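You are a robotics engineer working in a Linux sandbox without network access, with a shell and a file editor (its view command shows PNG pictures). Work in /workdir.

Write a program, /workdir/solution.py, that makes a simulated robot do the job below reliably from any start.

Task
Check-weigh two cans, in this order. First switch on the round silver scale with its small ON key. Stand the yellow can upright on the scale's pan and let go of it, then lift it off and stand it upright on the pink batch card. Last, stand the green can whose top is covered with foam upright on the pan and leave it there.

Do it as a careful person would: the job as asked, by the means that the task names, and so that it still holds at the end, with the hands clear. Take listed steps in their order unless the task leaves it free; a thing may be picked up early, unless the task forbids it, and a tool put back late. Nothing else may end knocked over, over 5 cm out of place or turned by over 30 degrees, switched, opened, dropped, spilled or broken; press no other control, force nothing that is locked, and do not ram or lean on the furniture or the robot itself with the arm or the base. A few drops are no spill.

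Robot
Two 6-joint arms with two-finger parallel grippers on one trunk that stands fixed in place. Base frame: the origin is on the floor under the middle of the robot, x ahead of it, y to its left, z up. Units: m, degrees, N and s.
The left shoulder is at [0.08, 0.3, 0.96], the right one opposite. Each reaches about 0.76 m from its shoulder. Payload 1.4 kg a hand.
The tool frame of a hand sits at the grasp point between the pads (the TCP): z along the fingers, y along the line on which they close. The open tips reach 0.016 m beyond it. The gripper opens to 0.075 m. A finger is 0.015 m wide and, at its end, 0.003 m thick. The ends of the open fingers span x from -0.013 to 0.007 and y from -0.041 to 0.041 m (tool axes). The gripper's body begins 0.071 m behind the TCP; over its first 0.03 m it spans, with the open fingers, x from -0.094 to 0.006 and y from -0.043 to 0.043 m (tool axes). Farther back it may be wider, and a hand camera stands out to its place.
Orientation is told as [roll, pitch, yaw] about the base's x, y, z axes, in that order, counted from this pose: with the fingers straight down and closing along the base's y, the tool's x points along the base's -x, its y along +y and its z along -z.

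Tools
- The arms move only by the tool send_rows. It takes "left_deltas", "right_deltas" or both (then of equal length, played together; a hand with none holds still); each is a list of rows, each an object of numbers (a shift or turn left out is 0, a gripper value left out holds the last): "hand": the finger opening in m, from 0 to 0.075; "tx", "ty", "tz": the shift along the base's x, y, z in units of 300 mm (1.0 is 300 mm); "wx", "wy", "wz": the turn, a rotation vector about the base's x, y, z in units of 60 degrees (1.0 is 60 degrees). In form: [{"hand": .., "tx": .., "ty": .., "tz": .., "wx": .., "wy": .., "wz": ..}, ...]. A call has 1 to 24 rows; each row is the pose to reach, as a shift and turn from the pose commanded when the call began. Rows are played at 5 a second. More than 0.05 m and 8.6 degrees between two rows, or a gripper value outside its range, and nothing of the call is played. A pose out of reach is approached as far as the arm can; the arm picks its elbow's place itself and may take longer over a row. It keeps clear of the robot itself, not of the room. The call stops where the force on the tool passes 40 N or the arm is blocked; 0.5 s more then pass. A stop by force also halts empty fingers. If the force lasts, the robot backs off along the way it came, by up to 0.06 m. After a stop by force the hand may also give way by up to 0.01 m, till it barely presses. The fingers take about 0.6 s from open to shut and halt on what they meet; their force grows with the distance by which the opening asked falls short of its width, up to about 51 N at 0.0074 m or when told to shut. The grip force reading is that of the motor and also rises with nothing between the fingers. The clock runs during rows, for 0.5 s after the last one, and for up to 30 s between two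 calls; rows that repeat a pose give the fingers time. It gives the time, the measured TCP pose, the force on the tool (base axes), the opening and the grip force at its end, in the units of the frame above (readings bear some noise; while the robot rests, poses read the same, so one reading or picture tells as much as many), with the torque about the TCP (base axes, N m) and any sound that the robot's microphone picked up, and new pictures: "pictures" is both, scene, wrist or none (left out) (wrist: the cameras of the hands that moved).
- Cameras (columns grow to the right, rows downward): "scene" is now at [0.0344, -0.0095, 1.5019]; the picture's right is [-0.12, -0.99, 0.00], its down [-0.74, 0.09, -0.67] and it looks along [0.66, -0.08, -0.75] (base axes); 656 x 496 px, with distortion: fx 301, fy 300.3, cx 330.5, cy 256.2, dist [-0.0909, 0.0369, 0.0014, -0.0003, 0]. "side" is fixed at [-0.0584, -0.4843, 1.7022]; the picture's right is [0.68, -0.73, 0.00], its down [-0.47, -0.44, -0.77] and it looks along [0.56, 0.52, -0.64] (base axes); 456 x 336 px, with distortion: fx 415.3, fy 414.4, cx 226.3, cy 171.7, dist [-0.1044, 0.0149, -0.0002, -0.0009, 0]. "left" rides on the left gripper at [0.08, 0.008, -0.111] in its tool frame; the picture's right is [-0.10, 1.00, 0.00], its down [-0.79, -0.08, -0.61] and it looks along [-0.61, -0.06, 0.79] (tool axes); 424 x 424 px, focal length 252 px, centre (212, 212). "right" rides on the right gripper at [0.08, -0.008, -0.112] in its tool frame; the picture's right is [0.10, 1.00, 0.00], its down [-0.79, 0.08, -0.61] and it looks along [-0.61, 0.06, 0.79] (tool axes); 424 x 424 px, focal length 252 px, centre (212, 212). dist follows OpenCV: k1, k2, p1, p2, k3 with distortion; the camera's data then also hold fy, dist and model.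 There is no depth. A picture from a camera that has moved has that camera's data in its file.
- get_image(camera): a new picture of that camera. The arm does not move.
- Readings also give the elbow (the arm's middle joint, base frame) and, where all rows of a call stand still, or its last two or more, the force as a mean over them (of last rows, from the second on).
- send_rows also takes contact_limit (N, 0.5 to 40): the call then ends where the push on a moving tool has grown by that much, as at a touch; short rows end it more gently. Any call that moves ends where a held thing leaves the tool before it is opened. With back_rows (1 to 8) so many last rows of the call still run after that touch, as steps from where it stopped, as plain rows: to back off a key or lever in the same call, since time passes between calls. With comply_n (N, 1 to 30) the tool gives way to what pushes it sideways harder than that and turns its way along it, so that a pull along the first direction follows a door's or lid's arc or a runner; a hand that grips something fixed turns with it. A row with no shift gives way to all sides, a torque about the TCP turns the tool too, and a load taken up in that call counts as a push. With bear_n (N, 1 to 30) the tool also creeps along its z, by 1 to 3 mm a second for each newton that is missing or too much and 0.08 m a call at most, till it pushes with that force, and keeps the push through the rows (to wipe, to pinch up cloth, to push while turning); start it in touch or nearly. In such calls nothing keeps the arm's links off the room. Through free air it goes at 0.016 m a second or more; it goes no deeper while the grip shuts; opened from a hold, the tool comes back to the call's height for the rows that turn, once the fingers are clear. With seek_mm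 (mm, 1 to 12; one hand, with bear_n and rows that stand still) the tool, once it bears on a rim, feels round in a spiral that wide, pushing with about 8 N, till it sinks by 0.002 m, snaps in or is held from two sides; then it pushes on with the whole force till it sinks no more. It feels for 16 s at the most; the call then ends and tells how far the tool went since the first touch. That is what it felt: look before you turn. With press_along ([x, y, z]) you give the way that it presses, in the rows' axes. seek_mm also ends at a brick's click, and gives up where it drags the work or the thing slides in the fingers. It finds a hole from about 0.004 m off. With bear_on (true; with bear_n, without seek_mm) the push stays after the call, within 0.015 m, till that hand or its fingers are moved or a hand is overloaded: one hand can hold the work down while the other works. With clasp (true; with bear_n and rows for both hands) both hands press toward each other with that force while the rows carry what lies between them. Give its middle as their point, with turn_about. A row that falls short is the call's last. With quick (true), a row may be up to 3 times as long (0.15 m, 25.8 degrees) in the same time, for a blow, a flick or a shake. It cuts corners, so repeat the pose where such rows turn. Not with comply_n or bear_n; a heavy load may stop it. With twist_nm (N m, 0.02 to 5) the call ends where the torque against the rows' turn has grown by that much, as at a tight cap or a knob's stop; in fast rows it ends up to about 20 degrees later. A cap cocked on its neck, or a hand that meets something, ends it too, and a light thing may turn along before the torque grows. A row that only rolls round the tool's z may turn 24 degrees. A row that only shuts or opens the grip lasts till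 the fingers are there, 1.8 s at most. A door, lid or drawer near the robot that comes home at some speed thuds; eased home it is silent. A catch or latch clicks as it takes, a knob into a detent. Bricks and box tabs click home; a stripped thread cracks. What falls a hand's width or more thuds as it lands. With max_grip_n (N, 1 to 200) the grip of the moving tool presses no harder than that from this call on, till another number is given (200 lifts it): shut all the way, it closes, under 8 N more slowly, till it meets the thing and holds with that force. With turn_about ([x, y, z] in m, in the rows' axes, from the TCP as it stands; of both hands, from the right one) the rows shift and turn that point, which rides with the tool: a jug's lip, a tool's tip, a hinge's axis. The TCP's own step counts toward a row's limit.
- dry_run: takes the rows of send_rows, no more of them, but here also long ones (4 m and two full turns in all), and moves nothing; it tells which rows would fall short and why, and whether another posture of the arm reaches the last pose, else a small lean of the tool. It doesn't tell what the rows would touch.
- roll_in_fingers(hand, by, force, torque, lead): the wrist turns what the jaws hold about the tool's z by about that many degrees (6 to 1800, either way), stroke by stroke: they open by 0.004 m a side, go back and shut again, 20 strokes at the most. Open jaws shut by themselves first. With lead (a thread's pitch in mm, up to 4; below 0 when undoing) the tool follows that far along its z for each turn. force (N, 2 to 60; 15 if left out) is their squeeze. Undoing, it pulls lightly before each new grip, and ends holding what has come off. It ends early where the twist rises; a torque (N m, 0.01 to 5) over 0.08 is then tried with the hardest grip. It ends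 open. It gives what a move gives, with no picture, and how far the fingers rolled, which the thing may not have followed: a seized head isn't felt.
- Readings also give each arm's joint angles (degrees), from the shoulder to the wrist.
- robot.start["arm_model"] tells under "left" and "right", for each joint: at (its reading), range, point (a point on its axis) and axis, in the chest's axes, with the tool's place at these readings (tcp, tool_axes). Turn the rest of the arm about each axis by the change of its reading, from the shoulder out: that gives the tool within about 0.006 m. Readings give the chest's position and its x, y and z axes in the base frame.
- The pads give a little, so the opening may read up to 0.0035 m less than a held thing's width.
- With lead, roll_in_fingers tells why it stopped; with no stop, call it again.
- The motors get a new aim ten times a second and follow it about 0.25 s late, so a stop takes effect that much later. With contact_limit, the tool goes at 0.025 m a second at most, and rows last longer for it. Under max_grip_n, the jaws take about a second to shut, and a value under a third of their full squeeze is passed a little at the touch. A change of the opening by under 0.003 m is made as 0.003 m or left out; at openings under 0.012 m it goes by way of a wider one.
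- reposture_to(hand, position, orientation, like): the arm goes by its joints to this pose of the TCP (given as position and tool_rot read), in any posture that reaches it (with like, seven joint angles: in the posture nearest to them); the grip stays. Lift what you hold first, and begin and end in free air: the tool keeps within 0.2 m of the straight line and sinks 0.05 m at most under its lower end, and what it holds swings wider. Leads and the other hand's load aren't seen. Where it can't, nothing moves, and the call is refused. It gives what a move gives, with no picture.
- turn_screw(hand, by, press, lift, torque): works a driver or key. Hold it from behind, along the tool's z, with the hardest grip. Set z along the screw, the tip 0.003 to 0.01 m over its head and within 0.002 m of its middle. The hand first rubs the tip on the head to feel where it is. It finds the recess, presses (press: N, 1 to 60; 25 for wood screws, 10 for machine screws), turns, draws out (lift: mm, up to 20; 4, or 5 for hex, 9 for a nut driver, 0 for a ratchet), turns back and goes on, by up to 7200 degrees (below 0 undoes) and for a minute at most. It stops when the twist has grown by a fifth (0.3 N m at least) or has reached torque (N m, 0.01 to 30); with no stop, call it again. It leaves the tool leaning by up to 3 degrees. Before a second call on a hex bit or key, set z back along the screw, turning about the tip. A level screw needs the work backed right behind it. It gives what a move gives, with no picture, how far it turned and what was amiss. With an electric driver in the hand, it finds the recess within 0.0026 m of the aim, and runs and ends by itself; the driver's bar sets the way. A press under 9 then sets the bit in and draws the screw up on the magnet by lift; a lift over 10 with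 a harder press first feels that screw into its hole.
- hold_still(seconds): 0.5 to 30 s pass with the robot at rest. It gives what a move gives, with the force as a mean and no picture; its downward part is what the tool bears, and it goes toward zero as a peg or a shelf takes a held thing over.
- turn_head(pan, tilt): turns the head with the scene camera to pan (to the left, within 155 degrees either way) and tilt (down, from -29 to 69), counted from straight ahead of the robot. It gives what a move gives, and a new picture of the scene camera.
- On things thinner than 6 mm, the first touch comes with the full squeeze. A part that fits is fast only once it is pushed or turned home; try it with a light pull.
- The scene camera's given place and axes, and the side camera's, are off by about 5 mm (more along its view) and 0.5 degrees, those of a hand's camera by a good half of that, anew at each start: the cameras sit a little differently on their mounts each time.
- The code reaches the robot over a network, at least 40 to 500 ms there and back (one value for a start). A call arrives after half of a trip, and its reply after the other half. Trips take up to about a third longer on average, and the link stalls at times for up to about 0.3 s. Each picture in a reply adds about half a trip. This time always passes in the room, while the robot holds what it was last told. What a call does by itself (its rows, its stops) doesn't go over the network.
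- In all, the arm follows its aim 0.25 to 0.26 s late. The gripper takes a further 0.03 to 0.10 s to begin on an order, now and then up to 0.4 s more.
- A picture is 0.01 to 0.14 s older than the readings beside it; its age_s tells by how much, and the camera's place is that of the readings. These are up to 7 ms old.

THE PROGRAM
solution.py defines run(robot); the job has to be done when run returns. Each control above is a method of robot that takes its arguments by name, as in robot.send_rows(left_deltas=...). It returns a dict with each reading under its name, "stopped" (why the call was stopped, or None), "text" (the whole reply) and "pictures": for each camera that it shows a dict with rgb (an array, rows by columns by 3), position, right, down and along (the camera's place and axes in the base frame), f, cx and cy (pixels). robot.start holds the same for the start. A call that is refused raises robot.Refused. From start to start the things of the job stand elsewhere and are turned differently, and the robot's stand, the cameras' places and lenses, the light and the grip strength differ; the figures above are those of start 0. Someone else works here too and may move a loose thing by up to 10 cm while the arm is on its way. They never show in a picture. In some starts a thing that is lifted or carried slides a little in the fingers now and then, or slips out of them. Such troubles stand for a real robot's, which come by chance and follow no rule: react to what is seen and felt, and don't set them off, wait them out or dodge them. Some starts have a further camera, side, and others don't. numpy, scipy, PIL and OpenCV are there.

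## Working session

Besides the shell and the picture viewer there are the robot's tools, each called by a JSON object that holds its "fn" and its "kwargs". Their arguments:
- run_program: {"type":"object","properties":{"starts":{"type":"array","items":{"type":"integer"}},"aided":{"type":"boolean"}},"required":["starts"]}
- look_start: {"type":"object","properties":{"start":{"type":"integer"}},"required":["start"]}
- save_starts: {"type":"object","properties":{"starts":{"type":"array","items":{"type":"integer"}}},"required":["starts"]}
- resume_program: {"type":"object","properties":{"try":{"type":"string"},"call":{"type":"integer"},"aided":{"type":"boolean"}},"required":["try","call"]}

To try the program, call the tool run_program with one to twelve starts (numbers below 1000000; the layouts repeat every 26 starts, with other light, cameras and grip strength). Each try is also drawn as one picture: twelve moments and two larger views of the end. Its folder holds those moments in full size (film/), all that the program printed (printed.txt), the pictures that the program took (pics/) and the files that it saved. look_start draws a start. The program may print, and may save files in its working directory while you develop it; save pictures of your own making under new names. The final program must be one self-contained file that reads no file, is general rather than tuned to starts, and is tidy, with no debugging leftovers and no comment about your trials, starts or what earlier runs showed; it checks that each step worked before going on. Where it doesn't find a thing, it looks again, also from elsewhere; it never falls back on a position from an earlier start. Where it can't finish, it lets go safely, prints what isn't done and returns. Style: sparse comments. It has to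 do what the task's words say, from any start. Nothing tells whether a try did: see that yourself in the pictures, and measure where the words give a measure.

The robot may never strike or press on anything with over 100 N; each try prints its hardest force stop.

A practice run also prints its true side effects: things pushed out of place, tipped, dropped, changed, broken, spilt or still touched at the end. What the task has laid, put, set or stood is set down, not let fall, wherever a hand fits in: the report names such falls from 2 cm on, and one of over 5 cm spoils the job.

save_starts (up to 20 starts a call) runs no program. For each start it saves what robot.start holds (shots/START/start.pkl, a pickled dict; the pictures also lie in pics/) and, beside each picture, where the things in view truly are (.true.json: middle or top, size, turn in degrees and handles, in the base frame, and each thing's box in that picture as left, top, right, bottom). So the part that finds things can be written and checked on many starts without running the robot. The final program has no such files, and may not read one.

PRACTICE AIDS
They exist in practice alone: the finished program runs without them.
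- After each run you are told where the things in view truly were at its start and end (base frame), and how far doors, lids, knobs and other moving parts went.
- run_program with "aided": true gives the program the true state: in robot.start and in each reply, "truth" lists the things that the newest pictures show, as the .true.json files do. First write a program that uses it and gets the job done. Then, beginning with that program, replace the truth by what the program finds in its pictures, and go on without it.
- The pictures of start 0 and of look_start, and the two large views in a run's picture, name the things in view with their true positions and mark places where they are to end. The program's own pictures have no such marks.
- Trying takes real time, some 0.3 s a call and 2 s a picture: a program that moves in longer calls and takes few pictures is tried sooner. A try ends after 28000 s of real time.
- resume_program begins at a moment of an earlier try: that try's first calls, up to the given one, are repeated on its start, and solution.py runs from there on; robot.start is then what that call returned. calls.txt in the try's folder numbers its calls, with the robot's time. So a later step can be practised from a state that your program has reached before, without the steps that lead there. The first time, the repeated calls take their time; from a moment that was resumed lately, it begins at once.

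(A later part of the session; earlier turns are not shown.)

{"fn": "run_program", "kwargs": {"starts": [58,59,60,61,62,63,64,65,66,67,68,69]}}

```text
start 58: the program ran to its end; ended at 227 s after 93 calls; force stops 0; side effects: none; picture: runs/030_start58/film.png
truly, at the start (base frame, m): scale power key middle [0.676, -0.195, 0.924], slid to -0.0 (shut 0.0, open 0.002); pilsner can middle [0.538, 0.19, 0.978], turned -58.0 degrees; scale pan top [0.652, -0.113, 0.934], turned -90.0 degrees; batch card middle [0.697, 0.06, 0.901], turned 0.0 degrees; foamy dark ale can middle [0.645, 0.217, 0.978], turned -149.0 degrees; dark ale can middle [0.486, -0.229, 0.978], turned 5.0 degrees; dark ale can middle [0.498, -0.3, 0.978], turned 38.0 degrees; dark ale can middle [0.492, -0.159, 0.978], turned 125.0 degrees; can tab middle [0.478, -0.221, 1.054], turned to -0.0 degrees (shut 0.0, open 85.0); can tab middle [0.547, 0.196, 1.054], turned to -0.0 degrees (shut 0.0, open 85.0); dark ale can middle [0.5, -0.379, 0.979], turned 26.0 degrees; can tab middle [0.49, -0.306, 1.054], turned to -0.0 degrees (shut 0.0, open 85.0); can tab middle [0.5, -0.167, 1.054], turned to -0.0 degrees (shut 0.0, open 85.0); can tab middle [0.49, -0.382, 1.054], turned to -0.0 degrees (shut 0.0, open 85.0); dark ale can middle [0.501, -0.456, 0.979], turned -74.0 degrees; can tab middle [0.508, -0.448, 1.054], turned to -0.0 degrees (shut 0.0, open 85.0)
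truly, at the end (base frame, m): scale power key middle [0.676, -0.195, 0.924], slid to -0.0 (shut 0.0, open 0.002); pilsner can middle [0.688, 0.066, 0.981], turned -6.0 degrees; scale pan top [0.652, -0.113, 0.934], turned -90.0 degrees; batch card middle [0.697, 0.06, 0.901], turned 0.0 degrees; foamy dark ale can middle [0.663, -0.114, 1.012], turned 174.0 degrees; can tab middle [0.491, -0.527, 1.054], turned to -0.0 degrees (shut 0.0, open 85.0); can tab middle [0.49, -0.382, 1.054], turned to -0.0 degrees (shut 0.0, open 85.0); can tab middle [0.508, -0.448, 1.054], turned to -0.0 degrees (shut 0.0, open 85.0); can tab middle [0.49, -0.306, 1.054], turned to -0.0 degrees (shut 0.0, open 85.0); dark ale can middle [0.501, -0.456, 0.979], turned -74.0 degrees; can tab middle [0.508, -0.597, 1.054], turned to -0.0 degrees (shut 0.0, open 85.0); dark ale can middle [0.5, -0.523, 0.979], turned 172.0 degrees; dark ale can middle [0.5, -0.379, 0.979], turned 26.0 degrees; can tab middle [0.504, -0.645, 1.054], turned to -0.0 degrees (shut 0.0, open 85.0); dark ale can middle [0.501, -0.589, 0.979], turned -98.0 degrees; dark ale can middle [0.498, -0.3, 0.978], turned 38.0 degrees
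truly, parts that move: scale power key slides from 0 (shut) to 2 (open) mm: -0 at the start, -0 to -0 on the way, -0 at the end; can tab turns from 0 (shut) to 85 (open) degrees: -0 at the start, -0 to -0 on the way, -0 at the end; can tab turns from 0 (shut) to 85 (open) degrees: -0 at the start, -0 to -0 on the way, -0 at the end; can tab turns from 0 (shut) to 85 (open) degrees: -0 at the start, -0 to -0 on the way, -0 at the end; can tab turns from 0 (shut) to 85 (open) degrees: -0 at the start, -0 to -0 on the way, -0 at the end; can tab turns from 0 (shut) to 85 (open) degrees: -0 at the start, -0 to -0 on the way, -0 at the end; can tab turns from 0 (shut) to 85 (open) degrees: -0 at the start, -0 to -0 on the way, -0 at the end; can tab turns from 0 (shut) to 85 (open) degrees: -0 at the start, -0 to -0 on the way, -0 at the end
Done.

start 59: the program ran to its end; ended at 244 s after 90 calls; force stops 0; side effects: none; picture: runs/030_start59/film.png
truly, at the start (base frame, m): pilsner can middle [0.378, 0.121, 0.978], turned 13.0 degrees; scale pan top [0.552, -0.213, 0.934], turned -90.0 degrees; batch card middle [0.585, -0.027, 0.901], turned -77.0 degrees; foamy dark ale can middle [0.585, 0.169, 0.978], turned -61.0 degrees; can tab middle [0.39, -0.482, 1.054], turned to -0.0 degrees (shut 0.0, open 85.0); can tab middle [0.39, -0.406, 1.054], turned to -0.0 degrees (shut 0.0, open 85.0); dark ale can middle [0.4, -0.479, 0.979], turned 26.0 degrees; can tab middle [0.376, 0.131, 1.054], turned to -0.0 degrees (shut 0.0, open 85.0); dark ale can middle [0.398, -0.4, 0.978], turned 38.0 degrees; can tab middle [0.408, -0.548, 1.054], turned to -0.0 degrees (shut 0.0, open 85.0); dark ale can middle [0.401, -0.556, 0.979], turned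 -74.0 degrees; can tab middle [0.378, -0.321, 1.054], turned to -0.0 degrees (shut 0.0, open 85.0); dark ale can middle [0.386, -0.329, 0.978], turned 5.0 degrees; can tab middle [0.391, -0.627, 1.054], turned to -0.0 degrees (shut 0.0, open 85.0); dark ale can middle [0.4, -0.623, 0.979], turned 172.0 degrees; can tab middle [0.4, -0.267, 1.054], turned to -0.0 degrees (shut 0.0, open 85.0)
truly, at the end (base frame, m): pilsner can middle [0.585, -0.032, 0.981], turned -41.0 degrees; scale pan top [0.552, -0.213, 0.934], turned -90.0 degrees; batch card middle [0.585, -0.027, 0.901], turned -77.0 degrees; foamy dark ale can middle [0.551, -0.212, 1.012], turned -151.0 degrees; can tab middle [0.39, -0.482, 1.054], turned to -0.0 degrees (shut 0.0, open 85.0); can tab middle [0.39, -0.406, 1.054], turned to -0.0 degrees (shut 0.0, open 85.0); can tab middle [0.408, -0.548, 1.054], turned to -0.0 degrees (shut 0.0, open 85.0); can tab middle [0.378, -0.321, 1.054], turned to -0.0 degrees (shut 0.0, open 85.0); dark ale can middle [0.4, -0.479, 0.979], turned 26.0 degrees; can tab middle [0.391, -0.627, 1.054], turned to -0.0 degrees (shut 0.0, open 85.0); dark ale can middle [0.398, -0.4, 0.978], turned 38.0 degrees; dark ale can middle [0.401, -0.556, 0.979], turned -74.0 degrees; dark ale can middle [0.386, -0.329, 0.978], turned 5.0 degrees; can tab middle [0.4, -0.267, 1.054], turned to -0.0 degrees (shut 0.0, open 85.0); dark ale can middle [0.4, -0.623, 0.979], turned 172.0 degrees; can tab middle [0.408, -0.697, 1.054], turned to -0.0 degrees (shut 0.0, open 85.0)
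truly, parts that move: can tab turns from 0 (shut) to 85 (open) degrees: -0 at the start, -0 to -0 on the way, -0 at the end; can tab turns from 0 (shut) to 85 (open) degrees: -0 at the start, -0 to -0 on the way, -0 at the end; can tab turns from 0 (shut) to 85 (open) degrees: -0 at the start, -0 to -0 on the way, -0 at the end; can tab turns from 0 (shut) to 85 (open) degrees: -0 at the start, -0 to -0 on the way, -0 at the end; can tab turns from 0 (shut) to 85 (open) degrees: -0 at the start, -0 to -0 on the way, -0 at the end; can tab turns from 0 (shut) to 85 (open) degrees: -0 at the start, -0 to -0 on the way, -0 at the end; can tab turns from 0 (shut) to 85 (open) degrees: -0 at the start, -0 to -0 on the way, -0 at the end; can tab turns from 0 (shut) to 85 (open) degrees: -0 at the start, -0 to -0 on the way, -0 at the end
Done.

start 60: the program ran to its end; ended at 225 s after 90 calls; force stops 0; side effects: none; picture: runs/030_start60/film.png
truly, at the start (base frame, m): scale power key middle [0.576, -0.295, 0.924], slid to -0.0 (shut 0.0, open 0.002); pilsner can middle [0.43, 0.045, 0.978], turned 111.0 degrees; scale pan top [0.552, -0.213, 0.934], turned -90.0 degrees; batch card middle [0.582, -0.01, 0.901], turned -74.0 degrees; foamy dark ale can middle [0.479, 0.205, 0.978], turned 115.0 degrees; can tab middle [0.39, -0.482, 1.054], turned to -0.0 degrees (shut 0.0, open 85.0); can tab middle [0.39, -0.406, 1.054], turned to -0.0 degrees (shut 0.0, open 85.0); dark ale can middle [0.4, -0.479, 0.979], turned 26.0 degrees; dark ale can middle [0.398, -0.4, 0.978], turned 38.0 degrees; can tab middle [0.408, -0.548, 1.054], turned to -0.0 degrees (shut 0.0, open 85.0); can tab middle [0.378, -0.321, 1.054], turned to -0.0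 degrees (shut 0.0, open 85.0); dark ale can middle [0.401, -0.556, 0.979], turned -74.0 degrees; dark ale can middle [0.386, -0.329, 0.978], turned 5.0 degrees; dark ale can middle [0.4, -0.623, 0.979], turned 172.0 degrees; can tab middle [0.4, -0.267, 1.054], turned to -0.0 degrees (shut 0.0, open 85.0); dark ale can middle [0.392, -0.259, 0.978], turned 125.0 degrees
truly, at the end (base frame, m): scale power key middle [0.576, -0.295, 0.924], slid to -0.0 (shut 0.0, open 0.002); pilsner can middle [0.582, -0.012, 0.981], turned 92.0 degrees; scale pan top [0.552, -0.213, 0.934], turned -90.0 degrees; batch card middle [0.582, -0.01, 0.901], turned -74.0 degrees; foamy dark ale can middle [0.55, -0.211, 1.012], turned 19.0 degrees; can tab middle [0.39, -0.482, 1.054], turned to -0.0 degrees (shut 0.0, open 85.0); can tab middle [0.39, -0.406, 1.054], turned to -0.0 degrees (shut 0.0, open 85.0); can tab middle [0.408, -0.548, 1.054], turned to -0.0 degrees (shut 0.0, open 85.0); can tab middle [0.378, -0.321, 1.054], turned to -0.0 degrees (shut 0.0, open 85.0); dark ale can middle [0.4, -0.479, 0.979], turned 26.0 degrees; dark ale can middle [0.398, -0.4, 0.978], turned 38.0 degrees; can tab middle [0.391, -0.627, 1.054], turned to -0.0 degrees (shut 0.0, open 85.0); dark ale can middle [0.401, -0.556, 0.979], turned -74.0 degrees; dark ale can middle [0.386, -0.329, 0.978], turned 5.0 degrees; can tab middle [0.4, -0.267, 1.054], turned to -0.0 degrees (shut 0.0, open 85.0); dark ale can middle [0.4, -0.623, 0.979], turned 172.0 degrees
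truly, parts that move: scale power key slides from 0 (shut) to 2 (open) mm: -0 at the start, -0 to -0 on the way, -0 at the end; can tab turns from 0 (shut) to 85 (open) degrees: -0 at the start, -0 to -0 on the way, -0 at the end; can tab turns from 0 (shut) to 85 (open) degrees: -0 at the start, -0 to -0 on the way, -0 at the end; can tab turns from 0 (shut) to 85 (open) degrees: -0 at the start, -0 to -0 on the way, -0 at the end; can tab turns from 0 (shut) to 85 (open) degrees: -0 at the start, -0 to -0 on the way, -0 at the end; can tab turns from 0 (shut) to 85 (open) degrees: -0 at the start, -0 to -0 on the way, -0 at the end; can tab turns from 0 (shut) to 85 (open) degrees: -0 at the start, -0 to -0 on the way, -0 at the end; scale zero key slides from 0 (shut) to 2 (open) mm: -0 at the start, -0 to -0 on the way, -0 at the end
Done.

start 61: the program ran to its end; ended at 322 s after 145 calls; force stops 0; side effects: none; picture: runs/030_start61/film.png
truly, at the start (base frame, m): pilsner can middle [0.56, 0.055, 0.978], turned 69.0 degrees; scale pan top [0.652, -0.163, 0.934], turned -90.0 degrees; batch card middle [0.707, 0.018, 0.901], turned -94.0 degrees; foamy dark ale can middle [0.564, 0.311, 0.978], turned -45.0 degrees; dark ale can middle [0.486, -0.279, 0.978], turned 5.0 degrees; dark ale can middle [0.498, -0.35, 0.978], turned 38.0 degrees; dark ale can middle [0.492, -0.209, 0.978], turned 125.0 degrees; can tab middle [0.478, -0.271, 1.054], turned to -0.0 degrees (shut 0.0, open 85.0); dark ale can middle [0.5, -0.429, 0.979], turned 26.0 degrees; can tab middle [0.49, -0.356, 1.054], turned to -0.0 degrees (shut 0.0, open 85.0); can tab middle [0.5, -0.217, 1.054], turned to -0.0 degrees (shut 0.0, open 85.0);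 can tab middle [0.49, -0.432, 1.054], turned to -0.0 degrees (shut 0.0, open 85.0); dark ale can middle [0.501, -0.506, 0.979], turned -74.0 degrees; can tab middle [0.508, -0.498, 1.054], turned to -0.0 degrees (shut 0.0, open 85.0); dark ale can middle [0.5, -0.573, 0.979], turned 172.0 degrees; can tab middle [0.491, -0.577, 1.054], turned to -0.0 degrees (shut 0.0, open 85.0)
truly, at the end (base frame, m): pilsner can middle [0.709, 0.027, 0.981], turned 76.0 degrees; scale pan top [0.644, -0.171, 0.934], turned -95.0 degrees; batch card middle [0.707, 0.018, 0.901], turned -94.0 degrees; foamy dark ale can middle [0.639, -0.17, 1.012], turned -152.0 degrees; can tab middle [0.49, -0.432, 1.054], turned to -0.0 degrees (shut 0.0, open 85.0); can tab middle [0.49, -0.356, 1.054], turned to -0.0 degrees (shut 0.0, open 85.0); can tab middle [0.508, -0.498, 1.054], turned to -0.0 degrees (shut 0.0, open 85.0); can tab middle [0.491, -0.577, 1.054], turned to -0.0 degrees (shut 0.0, open 85.0); dark ale can middle [0.5, -0.429, 0.979], turned 26.0 degrees; dark ale can middle [0.501, -0.506, 0.979], turned -74.0 degrees; can tab middle [0.478, -0.271, 1.054], turned to -0.0 degrees (shut 0.0, open 85.0); dark ale can middle [0.498, -0.35, 0.978], turned 38.0 degrees; dark ale can middle [0.5, -0.573, 0.979], turned 172.0 degrees; can tab middle [0.508, -0.647, 1.054], turned to -0.0 degrees (shut 0.0, open 85.0); dark ale can middle [0.486, -0.279, 0.978], turned 5.0 degrees; dark ale can middle [0.501, -0.639, 0.979], turned -98.0 degrees
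truly, parts that move: can tab turns from 0 (shut) to 85 (open) degrees: -0 at the start, -0 to -0 on the way, -0 at the end; can tab turns from 0 (shut) to 85 (open) degrees: -0 at the start, -0 to -0 on the way, -0 at the end; can tab turns from 0 (shut) to 85 (open) degrees: -0 at the start, -0 to -0 on the way, -0 at the end; can tab turns from 0 (shut) to 85 (open) degrees: -0 at the start, -0 to -0 on the way, -0 at the end; can tab turns from 0 (shut) to 85 (open) degrees: -0 at the start, -0 to -0 on the way, -0 at the end; can tab turns from 0 (shut) to 85 (open) degrees: -0 at the start, -0 to -0 on the way, -0 at the end; can tab turns from 0 (shut) to 85 (open) degrees: -0 at the start, -0 to -0 on the way, -0 at the end; scale power key slides from 0 (shut) to 2 (open) mm: -0 at the start, -0 to -0 on the way, -0 at the end
Done.

start 62: the program ran to its end; ended at 240 s after 91 calls; force stops 0; side effects: none; picture: runs/030_start62/film.png
truly, at the start (base frame, m): scale power key middle [0.576, -0.295, 0.924], slid to -0.0 (shut 0.0, open 0.002); pilsner can middle [0.59, 0.11, 0.978], turned 19.0 degrees; scale pan top [0.552, -0.213, 0.934], turned -90.0 degrees; batch card middle [0.573, -0.027, 0.901], turned -22.0 degrees; foamy dark ale can middle [0.44, 0.138, 0.978], turned 2.0 degrees; can tab middle [0.39, -0.482, 1.054], turned to -0.0 degrees (shut 0.0, open 85.0); can tab middle [0.39, -0.406, 1.054], turned to -0.0 degrees (shut 0.0, open 85.0); dark ale can middle [0.4, -0.479, 0.979], turned 26.0 degrees; dark ale can middle [0.398, -0.4, 0.978], turned 38.0 degrees; can tab middle [0.408, -0.548, 1.054], turned to -0.0 degrees (shut 0.0, open 85.0); dark ale can middle [0.401, -0.556, 0.979], turned -74.0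 degrees; can tab middle [0.378, -0.321, 1.054], turned to -0.0 degrees (shut 0.0, open 85.0); dark ale can middle [0.386, -0.329, 0.978], turned 5.0 degrees; can tab middle [0.391, -0.627, 1.054], turned to -0.0 degrees (shut 0.0, open 85.0); dark ale can middle [0.4, -0.623, 0.979], turned 172.0 degrees; can tab middle [0.4, -0.267, 1.054], turned to -0.0 degrees (shut 0.0, open 85.0)
truly, at the end (base frame, m): scale power key middle [0.576, -0.295, 0.924], slid to -0.0 (shut 0.0, open 0.002); pilsner can middle [0.577, -0.027, 0.981], turned -40.0 degrees; scale pan top [0.552, -0.213, 0.934], turned -90.0 degrees; batch card middle [0.573, -0.027, 0.901], turned -22.0 degrees; foamy dark ale can middle [0.547, -0.206, 1.012], turned -83.0 degrees; can tab middle [0.39, -0.482, 1.054], turned to -0.0 degrees (shut 0.0, open 85.0); can tab middle [0.39, -0.406, 1.054], turned to -0.0 degrees (shut 0.0, open 85.0); can tab middle [0.408, -0.548, 1.054], turned to -0.0 degrees (shut 0.0, open 85.0); can tab middle [0.378, -0.321, 1.054], turned to -0.0 degrees (shut 0.0, open 85.0); dark ale can middle [0.4, -0.479, 0.979], turned 26.0 degrees; dark ale can middle [0.398, -0.4, 0.978], turned 38.0 degrees; can tab middle [0.391, -0.627, 1.054], turned to -0.0 degrees (shut 0.0, open 85.0); dark ale can middle [0.401, -0.556, 0.979], turned -74.0 degrees; dark ale can middle [0.386, -0.329, 0.978], turned 5.0 degrees; can tab middle [0.4, -0.267, 1.054], turned to -0.0 degrees (shut 0.0, open 85.0); dark ale can middle [0.4, -0.623, 0.979], turned 172.0 degrees
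truly, parts that move: scale power key slides from 0 (shut) to 2 (open) mm: -0 at the start, -0 to -0 on the way, -0 at the end; can tab turns from 0 (shut) to 85 (open) degrees: -0 at the start, -0 to -0 on the way, -0 at the end; can tab turns from 0 (shut) to 85 (open) degrees: -0 at the start, -0 to -0 on the way, -0 at the end; can tab turns from 0 (shut) to 85 (open) degrees: -0 at the start, -0 to -0 on the way, -0 at the end; can tab turns from 0 (shut) to 85 (open) degrees: -0 at the start, -0 to -0 on the way, -0 at the end; can tab turns from 0 (shut) to 85 (open) degrees: -0 at the start, -0 to -0 on the way, -0 at the end; can tab turns from 0 (shut) to 85 (open) degrees: -0 at the start, -0 to -0 on the way, -0 at the end; scale zero key slides from 0 (shut) to 2 (open) mm: -0 at the start, -0 to -0 on the way, -0 at the end
Done.

start 63: the program ran to its end; ended at 218 s after 89 calls; force stops 0; side effects: none; picture: runs/030_start63/film.png
truly, at the start (base frame, m): pilsner can middle [0.593, 0.065, 0.978], turned 66.0 degrees; scale pan top [0.552, -0.213, 0.934], turned -90.0 degrees; batch card middle [0.597, -0.04, 0.901], turned 0.0 degrees; foamy dark ale can middle [0.435, 0.15, 0.978], turned -50.0 degrees; can tab middle [0.39, -0.482, 1.054], turned to -0.0 degrees (shut 0.0, open 85.0); can tab middle [0.39, -0.406, 1.054], turned to -0.0 degrees (shut 0.0, open 85.0); dark ale can middle [0.4, -0.479, 0.979], turned 26.0 degrees; dark ale can middle [0.398, -0.4, 0.978], turned 38.0 degrees; can tab middle [0.408, -0.548, 1.054], turned to -0.0 degrees (shut 0.0, open 85.0); can tab middle [0.378, -0.321, 1.054], turned to -0.0 degrees (shut 0.0, open 85.0); dark ale can middle [0.401, -0.556, 0.979], turned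 -74.0 degrees; dark ale can middle [0.386, -0.329, 0.978], turned 5.0 degrees; can tab middle [0.391, -0.627, 1.054], turned to -0.0 degrees (shut 0.0, open 85.0); dark ale can middle [0.4, -0.623, 0.979], turned 172.0 degrees; can tab middle [0.4, -0.267, 1.054], turned to -0.0 degrees (shut 0.0, open 85.0); dark ale can middle [0.392, -0.259, 0.978], turned 125.0 degrees
truly, at the end (base frame, m): pilsner can middle [0.592, -0.042, 0.981], turned 60.0 degrees; scale pan top [0.552, -0.213, 0.934], turned -90.0 degrees; batch card middle [0.597, -0.04, 0.901], turned 0.0 degrees; foamy dark ale can middle [0.563, -0.21, 1.012], turned -133.0 degrees; can tab middle [0.39, -0.482, 1.054], turned to -0.0 degrees (shut 0.0, open 85.0); can tab middle [0.39, -0.406, 1.054], turned to -0.0 degrees (shut 0.0, open 85.0); can tab middle [0.408, -0.548, 1.054], turned to -0.0 degrees (shut 0.0, open 85.0); can tab middle [0.378, -0.321, 1.054], turned to -0.0 degrees (shut 0.0, open 85.0); dark ale can middle [0.4, -0.479, 0.979], turned 26.0 degrees; dark ale can middle [0.398, -0.4, 0.978], turned 38.0 degrees; can tab middle [0.391, -0.627, 1.054], turned to -0.0 degrees (shut 0.0, open 85.0); dark ale can middle [0.401, -0.556, 0.979], turned -74.0 degrees; dark ale can middle [0.386, -0.329, 0.978], turned 5.0 degrees; can tab middle [0.4, -0.267, 1.054], turned to -0.0 degrees (shut 0.0, open 85.0); dark ale can middle [0.4, -0.623, 0.979], turned 172.0 degrees; dark ale can middle [0.392, -0.259, 0.978], turned 125.0 degrees
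truly, parts that move: can tab turns from 0 (shut) to 85 (open) degrees: -0 at the start, -0 to -0 on the way, -0 at the end; can tab turns from 0 (shut) to 85 (open) degrees: -0 at the start, -0 to -0 on the way, -0 at the end; can tab turns from 0 (shut) to 85 (open) degrees: -0 at the start, -0 to -0 on the way, -0 at the end; can tab turns from 0 (shut) to 85 (open) degrees: -0 at the start, -0 to -0 on the way, -0 at the end; can tab turns from 0 (shut) to 85 (open) degrees: -0 at the start, -0 to -0 on the way, -0 at the end; can tab turns from 0 (shut) to 85 (open) degrees: -0 at the start, -0 to -0 on the way, -0 at the end; scale power key slides from 0 (shut) to 2 (open) mm: -0 at the start, -0 to -0 on the way, -0 at the end; scale zero key slides from 0 (shut) to 2 (open) mm: -0 at the start, -0 to -0 on the way, -0 at the end
Done.

start 64: the program ran to its end; ended at 271 s after 102 calls; force stops 0; side effects: none; picture: runs/030_start64/film.png
truly, at the start (base frame, m): pilsner can middle [0.402, 0.104, 0.978], turned 129.0 degrees; scale pan top [0.552, -0.213, 0.934], turned -90.0 degrees; batch card middle [0.592, 0.006, 0.901], turned -92.0 degrees; foamy dark ale can middle [0.512, 0.171, 0.978], turned 156.0 degrees; can tab middle [0.39, -0.482, 1.054], turned to -0.0 degrees (shut 0.0, open 85.0); can tab middle [0.39, -0.406, 1.054], turned to -0.0 degrees (shut 0.0, open 85.0); dark ale can middle [0.4, -0.479, 0.979], turned 26.0 degrees; dark ale can middle [0.398, -0.4, 0.978], turned 38.0 degrees; can tab middle [0.408, -0.548, 1.054], turned to -0.0 degrees (shut 0.0, open 85.0); dark ale can middle [0.401, -0.556, 0.979], turned -74.0 degrees; can tab middle [0.378, -0.321, 1.054], turned to -0.0 degrees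 (shut 0.0, open 85.0); dark ale can middle [0.386, -0.329, 0.978], turned 5.0 degrees; can tab middle [0.394, 0.097, 1.054], turned to -0.0 degrees (shut 0.0, open 85.0); can tab middle [0.391, -0.627, 1.054], turned to -0.0 degrees (shut 0.0, open 85.0); dark ale can middle [0.4, -0.623, 0.979], turned 172.0 degrees; can tab middle [0.4, -0.267, 1.054], turned to -0.0 degrees (shut 0.0, open 85.0)
truly, at the end (base frame, m): pilsner can middle [0.594, 0.021, 0.981], turned 117.0 degrees; scale pan top [0.552, -0.213, 0.934], turned -90.0 degrees; batch card middle [0.592, 0.006, 0.901], turned -92.0 degrees; foamy dark ale can middle [0.544, -0.209, 1.012], turned 68.0 degrees; can tab middle [0.39, -0.482, 1.054], turned to -0.0 degrees (shut 0.0, open 85.0); can tab middle [0.39, -0.406, 1.054], turned to -0.0 degrees (shut 0.0, open 85.0); can tab middle [0.408, -0.548, 1.054], turned to -0.0 degrees (shut 0.0, open 85.0); can tab middle [0.378, -0.321, 1.054], turned to -0.0 degrees (shut 0.0, open 85.0); dark ale can middle [0.4, -0.479, 0.979], turned 26.0 degrees; dark ale can middle [0.398, -0.4, 0.978], turned 38.0 degrees; can tab middle [0.391, -0.627, 1.054], turned to -0.0 degrees (shut 0.0, open 85.0); dark ale can middle [0.401, -0.556, 0.979], turned -74.0 degrees; dark ale can middle [0.386, -0.329, 0.978], turned 5.0 degrees; can tab middle [0.4, -0.267, 1.054], turned to -0.0 degrees (shut 0.0, open 85.0); dark ale can middle [0.4, -0.623, 0.979], turned 172.0 degrees; dark ale can middle [0.392, -0.259, 0.978], turned 125.0 degrees
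truly, parts that move: can tab turns from 0 (shut) to 85 (open) degrees: -0 at the start, -0 to -0 on the way, -0 at the end; can tab turns from 0 (shut) to 85 (open) degrees: -0 at the start, -0 to -0 on the way, -0 at the end; can tab turns from 0 (shut) to 85 (open) degrees: -0 at the start, -0 to -0 on the way, -0 at the end; can tab turns from 0 (shut) to 85 (open) degrees: -0 at the start, -0 to -0 on the way, -0 at the end; can tab turns from 0 (shut) to 85 (open) degrees: -0 at the start, -0 to -0 on the way, -0 at the end; can tab turns from 0 (shut) to 85 (open) degrees: -0 at the start, -0 to -0 on the way, -0 at the end; can tab turns from 0 (shut) to 85 (open) degrees: -0 at the start, -0 to -0 on the way, -0 at the end; scale power key slides from 0 (shut) to 2 (open) mm: -0 at the start, -0 to -0 on the way, -0 at the end
Done.

start 65: the program ran to its end; ended at 211 s after 97 calls; force stops 0; side effects: none; picture: runs/030_start65/film.png
truly, at the start (base frame, m): pilsner can middle [0.418, 0.021, 0.978], turned -174.0 degrees; scale pan top [0.552, -0.213, 0.934], turned -90.0 degrees; batch card middle [0.587, -0.006, 0.901], turned 68.0 degrees; foamy dark ale can middle [0.553, 0.142, 0.978], turned -119.0 degrees; can tab middle [0.39, -0.482, 1.054], turned to -0.0 degrees (shut 0.0, open 85.0); can tab middle [0.39, -0.406, 1.054], turned to -0.0 degrees (shut 0.0, open 85.0); dark ale can middle [0.4, -0.479, 0.979], turned 26.0 degrees; dark ale can middle [0.398, -0.4, 0.978], turned 38.0 degrees; can tab middle [0.408, -0.548, 1.054], turned to -0.0 degrees (shut 0.0, open 85.0); dark ale can middle [0.401, -0.556, 0.979], turned -74.0 degrees; can tab middle [0.378, -0.321, 1.054], turned to -0.0 degrees (shut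 0.0, open 85.0); dark ale can middle [0.386, -0.329, 0.978], turned 5.0 degrees; can tab middle [0.391, -0.627, 1.054], turned to -0.0 degrees (shut 0.0, open 85.0); dark ale can middle [0.4, -0.623, 0.979], turned 172.0 degrees; can tab middle [0.4, -0.267, 1.054], turned to -0.0 degrees (shut 0.0, open 85.0); dark ale can middle [0.392, -0.259, 0.978], turned 125.0 degrees
truly, at the end (base frame, m): pilsner can middle [0.591, 0.011, 0.981], turned -147.0 degrees; scale pan top [0.552, -0.213, 0.934], turned -90.0 degrees; batch card middle [0.587, -0.006, 0.901], turned 68.0 degrees; foamy dark ale can middle [0.546, -0.205, 1.012], turned 161.0 degrees; can tab middle [0.39, -0.482, 1.054], turned to -0.0 degrees (shut 0.0, open 85.0); can tab middle [0.39, -0.406, 1.054], turned to -0.0 degrees (shut 0.0, open 85.0); can tab middle [0.408, -0.548, 1.054], turned to -0.0 degrees (shut 0.0, open 85.0); can tab middle [0.378, -0.321, 1.054], turned to -0.0 degrees (shut 0.0, open 85.0); dark ale can middle [0.4, -0.479, 0.979], turned 26.0 degrees; can tab middle [0.391, -0.627, 1.054], turned to -0.0 degrees (shut 0.0, open 85.0); dark ale can middle [0.398, -0.4, 0.978], turned 38.0 degrees; dark ale can middle [0.401, -0.556, 0.979], turned -74.0 degrees; dark ale can middle [0.386, -0.329, 0.978], turned 5.0 degrees; can tab middle [0.4, -0.267, 1.054], turned to -0.0 degrees (shut 0.0, open 85.0); dark ale can middle [0.4, -0.623, 0.979], turned 172.0 degrees; can tab middle [0.408, -0.697, 1.054], turned to -0.0 degrees (shut 0.0, open 85.0)
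truly, parts that move: can tab turns from 0 (shut) to 85 (open) degrees: -0 at the start, -0 to -0 on the way, -0 at the end; can tab turns from 0 (shut) to 85 (open) degrees: -0 at the start, -0 to -0 on the way, -0 at the end; can tab turns from 0 (shut) to 85 (open) degrees: -0 at the start, -0 to -0 on the way, -0 at the end; can tab turns from 0 (shut) to 85 (open) degrees: -0 at the start, -0 to -0 on the way, -0 at the end; can tab turns from 0 (shut) to 85 (open) degrees: -0 at the start, -0 to -0 on the way, -0 at the end; can tab turns from 0 (shut) to 85 (open) degrees: -0 at the start, -0 to -0 on the way, -0 at the end; can tab turns from 0 (shut) to 85 (open) degrees: -0 at the start, -0 to -0 on the way, -0 at the end; scale power key slides from 0 (shut) to 2 (open) mm: -0 at the start, -0 to -0 on the way, -0 at the end
Done.

start 66: the program ran to its end; ended at 245 s after 107 calls; force stops 0; side effects: none; picture: runs/030_start66/film.png
truly, at the start (base frame, m): scale power key middle [0.576, -0.295, 0.924], slid to -0.0 (shut 0.0, open 0.002); pilsner can middle [0.402, 0.108, 0.978], turned 116.0 degrees; scale pan top [0.552, -0.213, 0.934], turned -90.0 degrees; batch card middle [0.597, -0.04, 0.901], turned 0.0 degrees; foamy dark ale can middle [0.571, 0.174, 0.978], turned -137.0 degrees; can tab middle [0.39, -0.482, 1.054], turned to -0.0 degrees (shut 0.0, open 85.0); can tab middle [0.39, -0.406, 1.054], turned to -0.0 degrees (shut 0.0, open 85.0); dark ale can middle [0.4, -0.479, 0.979], turned 26.0 degrees; dark ale can middle [0.398, -0.4, 0.978], turned 38.0 degrees; can tab middle [0.408, -0.548, 1.054], turned to -0.0 degrees (shut 0.0, open 85.0); can tab middle [0.378, -0.321, 1.054], turned to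 -0.0 degrees (shut 0.0, open 85.0); dark ale can middle [0.401, -0.556, 0.979], turned -74.0 degrees; dark ale can middle [0.386, -0.329, 0.978], turned 5.0 degrees; can tab middle [0.392, 0.103, 1.054], turned to -0.0 degrees (shut 0.0, open 85.0); can tab middle [0.391, -0.627, 1.054], turned to -0.0 degrees (shut 0.0, open 85.0); dark ale can middle [0.4, -0.623, 0.979], turned 172.0 degrees
truly, at the end (base frame, m): pilsner can middle [0.597, -0.039, 0.981], turned 107.0 degrees; scale pan top [0.552, -0.213, 0.934], turned -90.0 degrees; batch card middle [0.597, -0.04, 0.901], turned 0.0 degrees; foamy dark ale can middle [0.551, -0.213, 1.012], turned 136.0 degrees; can tab middle [0.39, -0.482, 1.054], turned to -0.0 degrees (shut 0.0, open 85.0); can tab middle [0.39, -0.406, 1.054], turned to -0.0 degrees (shut 0.0, open 85.0); can tab middle [0.378, -0.321, 1.054], turned to -0.0 degrees (shut 0.0, open 85.0); can tab middle [0.408, -0.548, 1.054], turned to -0.0 degrees (shut 0.0, open 85.0); dark ale can middle [0.4, -0.479, 0.979], turned 26.0 degrees; dark ale can middle [0.398, -0.4, 0.978], turned 38.0 degrees; can tab middle [0.391, -0.627, 1.054], turned to -0.0 degrees (shut 0.0, open 85.0); dark ale can middle [0.401, -0.556, 0.979], turned -74.0 degrees; dark ale can middle [0.386, -0.329, 0.978], turned 5.0 degrees; can tab middle [0.4, -0.267, 1.054], turned to -0.0 degrees (shut 0.0, open 85.0); dark ale can middle [0.4, -0.623, 0.979], turned 172.0 degrees; dark ale can middle [0.392, -0.259, 0.978], turned 125.0 degrees
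truly, parts that move: scale power key slides from 0 (shut) to 2 (open) mm: -0 at the start, -0 to -0 on the way, -0 at the end; can tab turns from 0 (shut) to 85 (open) degrees: -0 at the start, -0 to -0 on the way, -0 at the end; can tab turns from 0 (shut) to 85 (open) degrees: -0 at the start, -0 to -0 on the way, -0 at the end; can tab turns from 0 (shut) to 85 (open) degrees: -0 at the start, -0 to -0 on the way, -0 at the end; can tab turns from 0 (shut) to 85 (open) degrees: -0 at the start, -0 to -0 on the way, -0 at the end; can tab turns from 0 (shut) to 85 (open) degrees: -0 at the start, -0 to -0 on the way, -0 at the end; can tab turns from 0 (shut) to 85 (open) degrees: -0 at the start, -0 to -0 on the way, -0 at the end; can tab turns from 0 (shut) to 85 (open) degrees: -0 at the start, -0 to -0 on the way, -0 at the end
Done.

start 67: the program ran to its end; ended at 220 s after 92 calls; force stops 0; side effects: none; picture: runs/030_start67/film.png
truly, at the start (base frame, m): scale power key middle [0.576, -0.295, 0.924], slid to -0.0 (shut 0.0, open 0.002); pilsner can middle [0.477, 0.006, 0.978], turned 6.0 degrees; scale pan top [0.552, -0.213, 0.934], turned -90.0 degrees; batch card middle [0.597, -0.04, 0.901], turned 0.0 degrees; foamy dark ale can middle [0.586, 0.151, 0.978], turned -67.0 degrees; can tab middle [0.39, -0.482, 1.054], turned to -0.0 degrees (shut 0.0, open 85.0); can tab middle [0.39, -0.406, 1.054], turned to -0.0 degrees (shut 0.0, open 85.0); dark ale can middle [0.4, -0.479, 0.979], turned 26.0 degrees; dark ale can middle [0.398, -0.4, 0.978], turned 38.0 degrees; can tab middle [0.408, -0.548, 1.054], turned to -0.0 degrees (shut 0.0, open 85.0); dark ale can middle [0.401, -0.556, 0.979], turned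 -74.0 degrees; can tab middle [0.378, -0.321, 1.054], turned to -0.0 degrees (shut 0.0, open 85.0); dark ale can middle [0.386, -0.329, 0.978], turned 5.0 degrees; can tab middle [0.391, -0.627, 1.054], turned to -0.0 degrees (shut 0.0, open 85.0); dark ale can middle [0.4, -0.623, 0.979], turned 172.0 degrees; can tab middle [0.4, -0.267, 1.054], turned to -0.0 degrees (shut 0.0, open 85.0)
truly, at the end (base frame, m): scale power key middle [0.576, -0.295, 0.924], slid to -0.0 (shut 0.0, open 0.002); pilsner can middle [0.595, -0.036, 0.981], turned 41.0 degrees; scale pan top [0.552, -0.213, 0.934], turned -90.0 degrees; batch card middle [0.597, -0.04, 0.901], turned 0.0 degrees; foamy dark ale can middle [0.548, -0.207, 1.012], turned -156.0 degrees; can tab middle [0.39, -0.482, 1.054], turned to -0.0 degrees (shut 0.0, open 85.0); can tab middle [0.39, -0.406, 1.054], turned to -0.0 degrees (shut 0.0, open 85.0); can tab middle [0.408, -0.548, 1.054], turned to -0.0 degrees (shut 0.0, open 85.0); can tab middle [0.378, -0.321, 1.054], turned to -0.0 degrees (shut 0.0, open 85.0); dark ale can middle [0.4, -0.479, 0.979], turned 26.0 degrees; dark ale can middle [0.398, -0.4, 0.978], turned 38.0 degrees; can tab middle [0.391, -0.627, 1.054], turned to -0.0 degrees (shut 0.0, open 85.0); dark ale can middle [0.401, -0.556, 0.979], turned -74.0 degrees; dark ale can middle [0.386, -0.329, 0.978], turned 5.0 degrees; can tab middle [0.4, -0.267, 1.054], turned to -0.0 degrees (shut 0.0, open 85.0); dark ale can middle [0.4, -0.623, 0.979], turned 172.0 degrees
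truly, parts that move: scale power key slides from 0 (shut) to 2 (open) mm: -0 at the start, -0 to -0 on the way, -0 at the end; can tab turns from 0 (shut) to 85 (open) degrees: -0 at the start, -0 to -0 on the way, -0 at the end; can tab turns from 0 (shut) to 85 (open) degrees: -0 at the start, -0 to -0 on the way, -0 at the end; can tab turns from 0 (shut) to 85 (open) degrees: -0 at the start, -0 to -0 on the way, -0 at the end; can tab turns from 0 (shut) to 85 (open) degrees: -0 at the start, -0 to -0 on the way, -0 at the end; can tab turns from 0 (shut) to 85 (open) degrees: -0 at the start, -0 to -0 on the way, -0 at the end; can tab turns from 0 (shut) to 85 (open) degrees: -0 at the start, -0 to -0 on the way, -0 at the end; scale zero key slides from 0 (shut) to 2 (open) mm: -0 at the start, -0 to -0 on the way, -0 at the end
Done.

start 68: the program ran to its end; ended at 208 s after 88 calls; force stops 0; side effects: none; picture: runs/030_start68/film.png
truly, at the start (base frame, m): scale power key middle [0.676, -0.195, 0.924], slid to -0.0 (shut 0.0, open 0.002); pilsner can middle [0.518, 0.111, 0.978], turned -134.0 degrees; scale pan top [0.652, -0.113, 0.934], turned -90.0 degrees; batch card middle [0.666, 0.098, 0.901], turned -25.0 degrees; foamy dark ale can middle [0.623, 0.216, 0.978], turned 66.0 degrees; dark ale can middle [0.486, -0.229, 0.978], turned 5.0 degrees; dark ale can middle [0.498, -0.3, 0.978], turned 38.0 degrees; dark ale can middle [0.492, -0.159, 0.978], turned 125.0 degrees; can tab middle [0.478, -0.221, 1.054], turned to -0.0 degrees (shut 0.0, open 85.0); dark ale can middle [0.5, -0.379, 0.979], turned 26.0 degrees; can tab middle [0.49, -0.306, 1.054], turned to -0.0 degrees (shut 0.0, open 85.0);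 can tab middle [0.5, -0.167, 1.054], turned to -0.0 degrees (shut 0.0, open 85.0); can tab middle [0.49, -0.382, 1.054], turned to -0.0 degrees (shut 0.0, open 85.0); can tab middle [0.526, 0.104, 1.054], turned to -0.0 degrees (shut 0.0, open 85.0); dark ale can middle [0.501, -0.456, 0.979], turned -74.0 degrees; can tab middle [0.508, -0.448, 1.054], turned to -0.0 degrees (shut 0.0, open 85.0)
truly, at the end (base frame, m): scale power key middle [0.676, -0.196, 0.924], slid to -0.0 (shut 0.0, open 0.002); pilsner can middle [0.668, 0.1, 0.981], turned -165.0 degrees; scale pan top [0.652, -0.113, 0.934], turned -90.0 degrees; batch card middle [0.666, 0.098, 0.901], turned -25.0 degrees; foamy dark ale can middle [0.65, -0.1, 1.012], turned 34.0 degrees; can tab middle [0.491, -0.527, 1.054], turned to -0.0 degrees (shut 0.0, open 85.0); can tab middle [0.49, -0.382, 1.054], turned to -0.0 degrees (shut 0.0, open 85.0); can tab middle [0.508, -0.448, 1.054], turned to -0.0 degrees (shut 0.0, open 85.0); can tab middle [0.49, -0.306, 1.054], turned to -0.0 degrees (shut 0.0, open 85.0); dark ale can middle [0.501, -0.456, 0.979], turned -74.0 degrees; can tab middle [0.508, -0.597, 1.054], turned to -0.0 degrees (shut 0.0, open 85.0); dark ale can middle [0.5, -0.523, 0.979], turned 172.0 degrees; dark ale can middle [0.5, -0.379, 0.979], turned 26.0 degrees; dark ale can middle [0.501, -0.589, 0.979], turned -98.0 degrees; dark ale can middle [0.498, -0.3, 0.978], turned 38.0 degrees; can tab middle [0.478, -0.221, 1.054], turned to -0.0 degrees (shut 0.0, open 85.0)
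truly, parts that move: scale power key slides from 0 (shut) to 2 (open) mm: -0 at the start, -0 to -0 on the way, -0 at the end; can tab turns from 0 (shut) to 85 (open) degrees: -0 at the start, -0 to -0 on the way, -0 at the end; can tab turns from 0 (shut) to 85 (open) degrees: -0 at the start, -0 to -0 on the way, -0 at the end; can tab turns from 0 (shut) to 85 (open) degrees: -0 at the start, -0 to -0 on the way, -0 at the end; can tab turns from 0 (shut) to 85 (open) degrees: -0 at the start, -0 to -0 on the way, -0 at the end; can tab turns from 0 (shut) to 85 (open) degrees: -0 at the start, -0 to -0 on the way, -0 at the end; can tab turns from 0 (shut) to 85 (open) degrees: -0 at the start, -0 to -0 on the way, -0 at the end; can tab turns from 0 (shut) to 85 (open) degrees: -0 at the start, -0 to -0 on the way, -0 at the end
Done.

start 69: the program ran to its end; ended at 214 s after 87 calls; force stops 0; side effects: none; picture: runs/030_start69/film.png
truly, at the start (base frame, m): scale power key middle [0.576, -0.295, 0.924], slid to -0.0 (shut 0.0, open 0.002); pilsner can middle [0.385, 0.131, 0.978], turned -144.0 degrees; scale pan top [0.552, -0.213, 0.934], turned -90.0 degrees; batch card middle [0.592, 0.027, 0.901], turned 95.0 degrees; foamy dark ale can middle [0.419, 0.234, 0.978], turned -81.0 degrees; can tab middle [0.39, -0.482, 1.054], turned to -0.0 degrees (shut 0.0, open 85.0); can tab middle [0.39, -0.406, 1.054], turned to -0.0 degrees (shut 0.0, open 85.0); dark ale can middle [0.4, -0.479, 0.979], turned 26.0 degrees; dark ale can middle [0.398, -0.4, 0.978], turned 38.0 degrees; can tab middle [0.408, -0.548, 1.054], turned to -0.0 degrees (shut 0.0, open 85.0); can tab middle [0.391, 0.122, 1.054], turned to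 -0.0 degrees (shut 0.0, open 85.0); dark ale can middle [0.401, -0.556, 0.979], turned -74.0 degrees; can tab middle [0.378, -0.321, 1.054], turned to -0.0 degrees (shut 0.0, open 85.0); dark ale can middle [0.386, -0.329, 0.978], turned 5.0 degrees; can tab middle [0.391, -0.627, 1.054], turned to -0.0 degrees (shut 0.0, open 85.0); dark ale can middle [0.4, -0.623, 0.979], turned 172.0 degrees
truly, at the end (base frame, m): scale power key middle [0.576, -0.295, 0.924], slid to -0.0 (shut 0.0, open 0.002); pilsner can middle [0.594, 0.031, 0.981], turned -172.0 degrees; scale pan top [0.552, -0.213, 0.934], turned -90.0 degrees; batch card middle [0.592, 0.027, 0.901], turned 95.0 degrees; foamy dark ale can middle [0.55, -0.205, 1.012], turned -177.0 degrees; can tab middle [0.39, -0.482, 1.054], turned to -0.0 degrees (shut 0.0, open 85.0); can tab middle [0.39, -0.406, 1.054], turned to -0.0 degrees (shut 0.0, open 85.0); can tab middle [0.408, -0.548, 1.054], turned to -0.0 degrees (shut 0.0, open 85.0); can tab middle [0.378, -0.321, 1.054], turned to -0.0 degrees (shut 0.0, open 85.0); dark ale can middle [0.4, -0.479, 0.979], turned 26.0 degrees; dark ale can middle [0.398, -0.4, 0.978], turned 38.0 degrees; can tab middle [0.391, -0.627, 1.054], turned to -0.0 degrees (shut 0.0, open 85.0); dark ale can middle [0.401, -0.556, 0.979], turned -74.0 degrees; dark ale can middle [0.386, -0.329, 0.978], turned 5.0 degrees; can tab middle [0.4, -0.267, 1.054], turned to -0.0 degrees (shut 0.0, open 85.0); dark ale can middle [0.4, -0.623, 0.979], turned 172.0 degrees
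truly, parts that move: scale power key slides from 0 (shut) to 2 (open) mm: -0 at the start, -0 to -0 on the way, -0 at the end; can tab turns from 0 (shut) to 85 (open) degrees: -0 at the start, -0 to -0 on the way, -0 at the end; can tab turns from 0 (shut) to 85 (open) degrees: -0 at the start, -0 to -0 on the way, -0 at the end; can tab turns from 0 (shut) to 85 (open) degrees: -0 at the start, -0 to -0 on the way, -0 at the end; can tab turns from 0 (shut) to 85 (open) degrees: -0 at the start, -0 to -0 on the way, -0 at the end; can tab turns from 0 (shut) to 85 (open) degrees: -0 at the start, -0 to -0 on the way, -0 at the end; can tab turns from 0 (shut) to 85 (open) degrees: -0 at the start, -0 to -0 on the way, -0 at the end; can tab turns from 0 (shut) to 85 (open) degrees: -0 at the start, -0 to -0 on the way, -0 at the end
Done.
```

```bash
cd /workdir && python3 dev/sheet.py '030_start*'; cut -c1-170 runs/030_start61/calls.txt | sed -n '1,150p' | awk 'NR>25' | cut -c1-110 | head -125
```

```text
26 53.0 s send_rows
27 54.6 s send_rows
28 54.7 s get_image
29 58.6 s send_rows
30 61.9 s send_rows
31 62.0 s get_image
32 64.6 s send_rows
33 65.7 s send_rows
34 66.7 s send_rows
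35 66.8 s get_image
36 69.0 s send_rows
37 69.1 s get_image
38 71.0 s send_rows
39 72.7 s send_rows
40 72.8 s get_image
41 79.9 s send_rows
42 83.3 s send_rows
43 86.5 s send_rows
44 89.7 s send_rows
45 91.4 s send_rows
46 91.5 s get_image
47 97.7 s send_rows
48 97.8 s get_image
49 100.4 s send_rows
50 101.4 s send_rows
51 102.4 s send_rows
52 102.5 s get_image
53 104.7 s send_rows
54 105.7 s send_rows
55 106.0 s get_image
56 108.0 s send_rows
57 109.6 s send_rows
58 109.7 s get_image
59 128.6 s send_rows
60 129.6 s send_rows
61 131.3 s send_rows
62 131.4 s get_image
63 135.2 s send_rows
64 140.8 s send_rows
65 140.8 s get_image
66 141.4 s get_image
67 148.0 s send_rows
68 148.1 s get_image
69 151.0 s send_rows
70 152.0 s send_rows
71 152.1 s get_image
72 154.3 s send_rows
73 155.5 s send_rows
74 155.6 s get_image
75 157.5 s send_rows
76 158.5 s send_rows
77 159.6 s send_rows
78 161.2 s send_rows
79 161.3 s get_image
80 178.2 s send_rows
81 179.6 s send_rows
82 181.0 s send_rows
83 181.1 s get_image
84 184.9 s send_rows
85 189.1 s send_rows
86 192.7 s send_rows
87 192.8 s get_image
88 193.6 s get_image
89 198.6 s send_rows
90 198.7 s get_image
91 201.4 s send_rows
92 201.5 s get_image
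93 204.0 s send_rows
94 205.0 s send_rows
95 205.1 s get_image
96 207.1 s send_rows
97 208.7 s send_rows
98 208.8 s get_image
99 215.8 s send_rows
100 219.5 s send_rows
101 223.1 s send_rows
102 224.7 s send_rows
103 224.9 s get_image
104 230.0 s send_rows
105 230.1 s get_image
106 232.6 s send_rows
107 233.6 s send_rows
108 233.8 s get_image
109 235.9 s send_rows
110 236.9 s send_rows
111 237.9 s send_rows
112 238.0 s get_image
113 239.7 s send_rows
114 240.7 s send_rows
115 242.4 s send_rows
116 242.5 s get_image
117 252.6 s send_rows
118 253.8 s send_rows
119 255.5 s send_rows
120 255.6 s get_image
121 259.4 s send_rows
122 263.2 s send_rows
123 263.4 s get_image
124 268.0 s send_rows
125 271.6 s send_rows
126 271.7 s get_image
127 274.1 s send_rows
128 274.2 s get_image
129 276.3 s send_rows
130 276.4 s get_image
131 278.6 s send_rows
132 280.2 s send_rows
133 280.3 s get_image
134 306.1 s send_rows
135 307.1 s send_rows
136 308.3 s send_rows
137 308.6 s get_image
138 310.0 s send_rows
139 310.1 s get_image
140 311.5 s send_rows
141 315.0 s send_rows
142 320.6 s send_rows
143 320.7 s get_image
144 321.4 s get_image
145 322.0 s get_image
```

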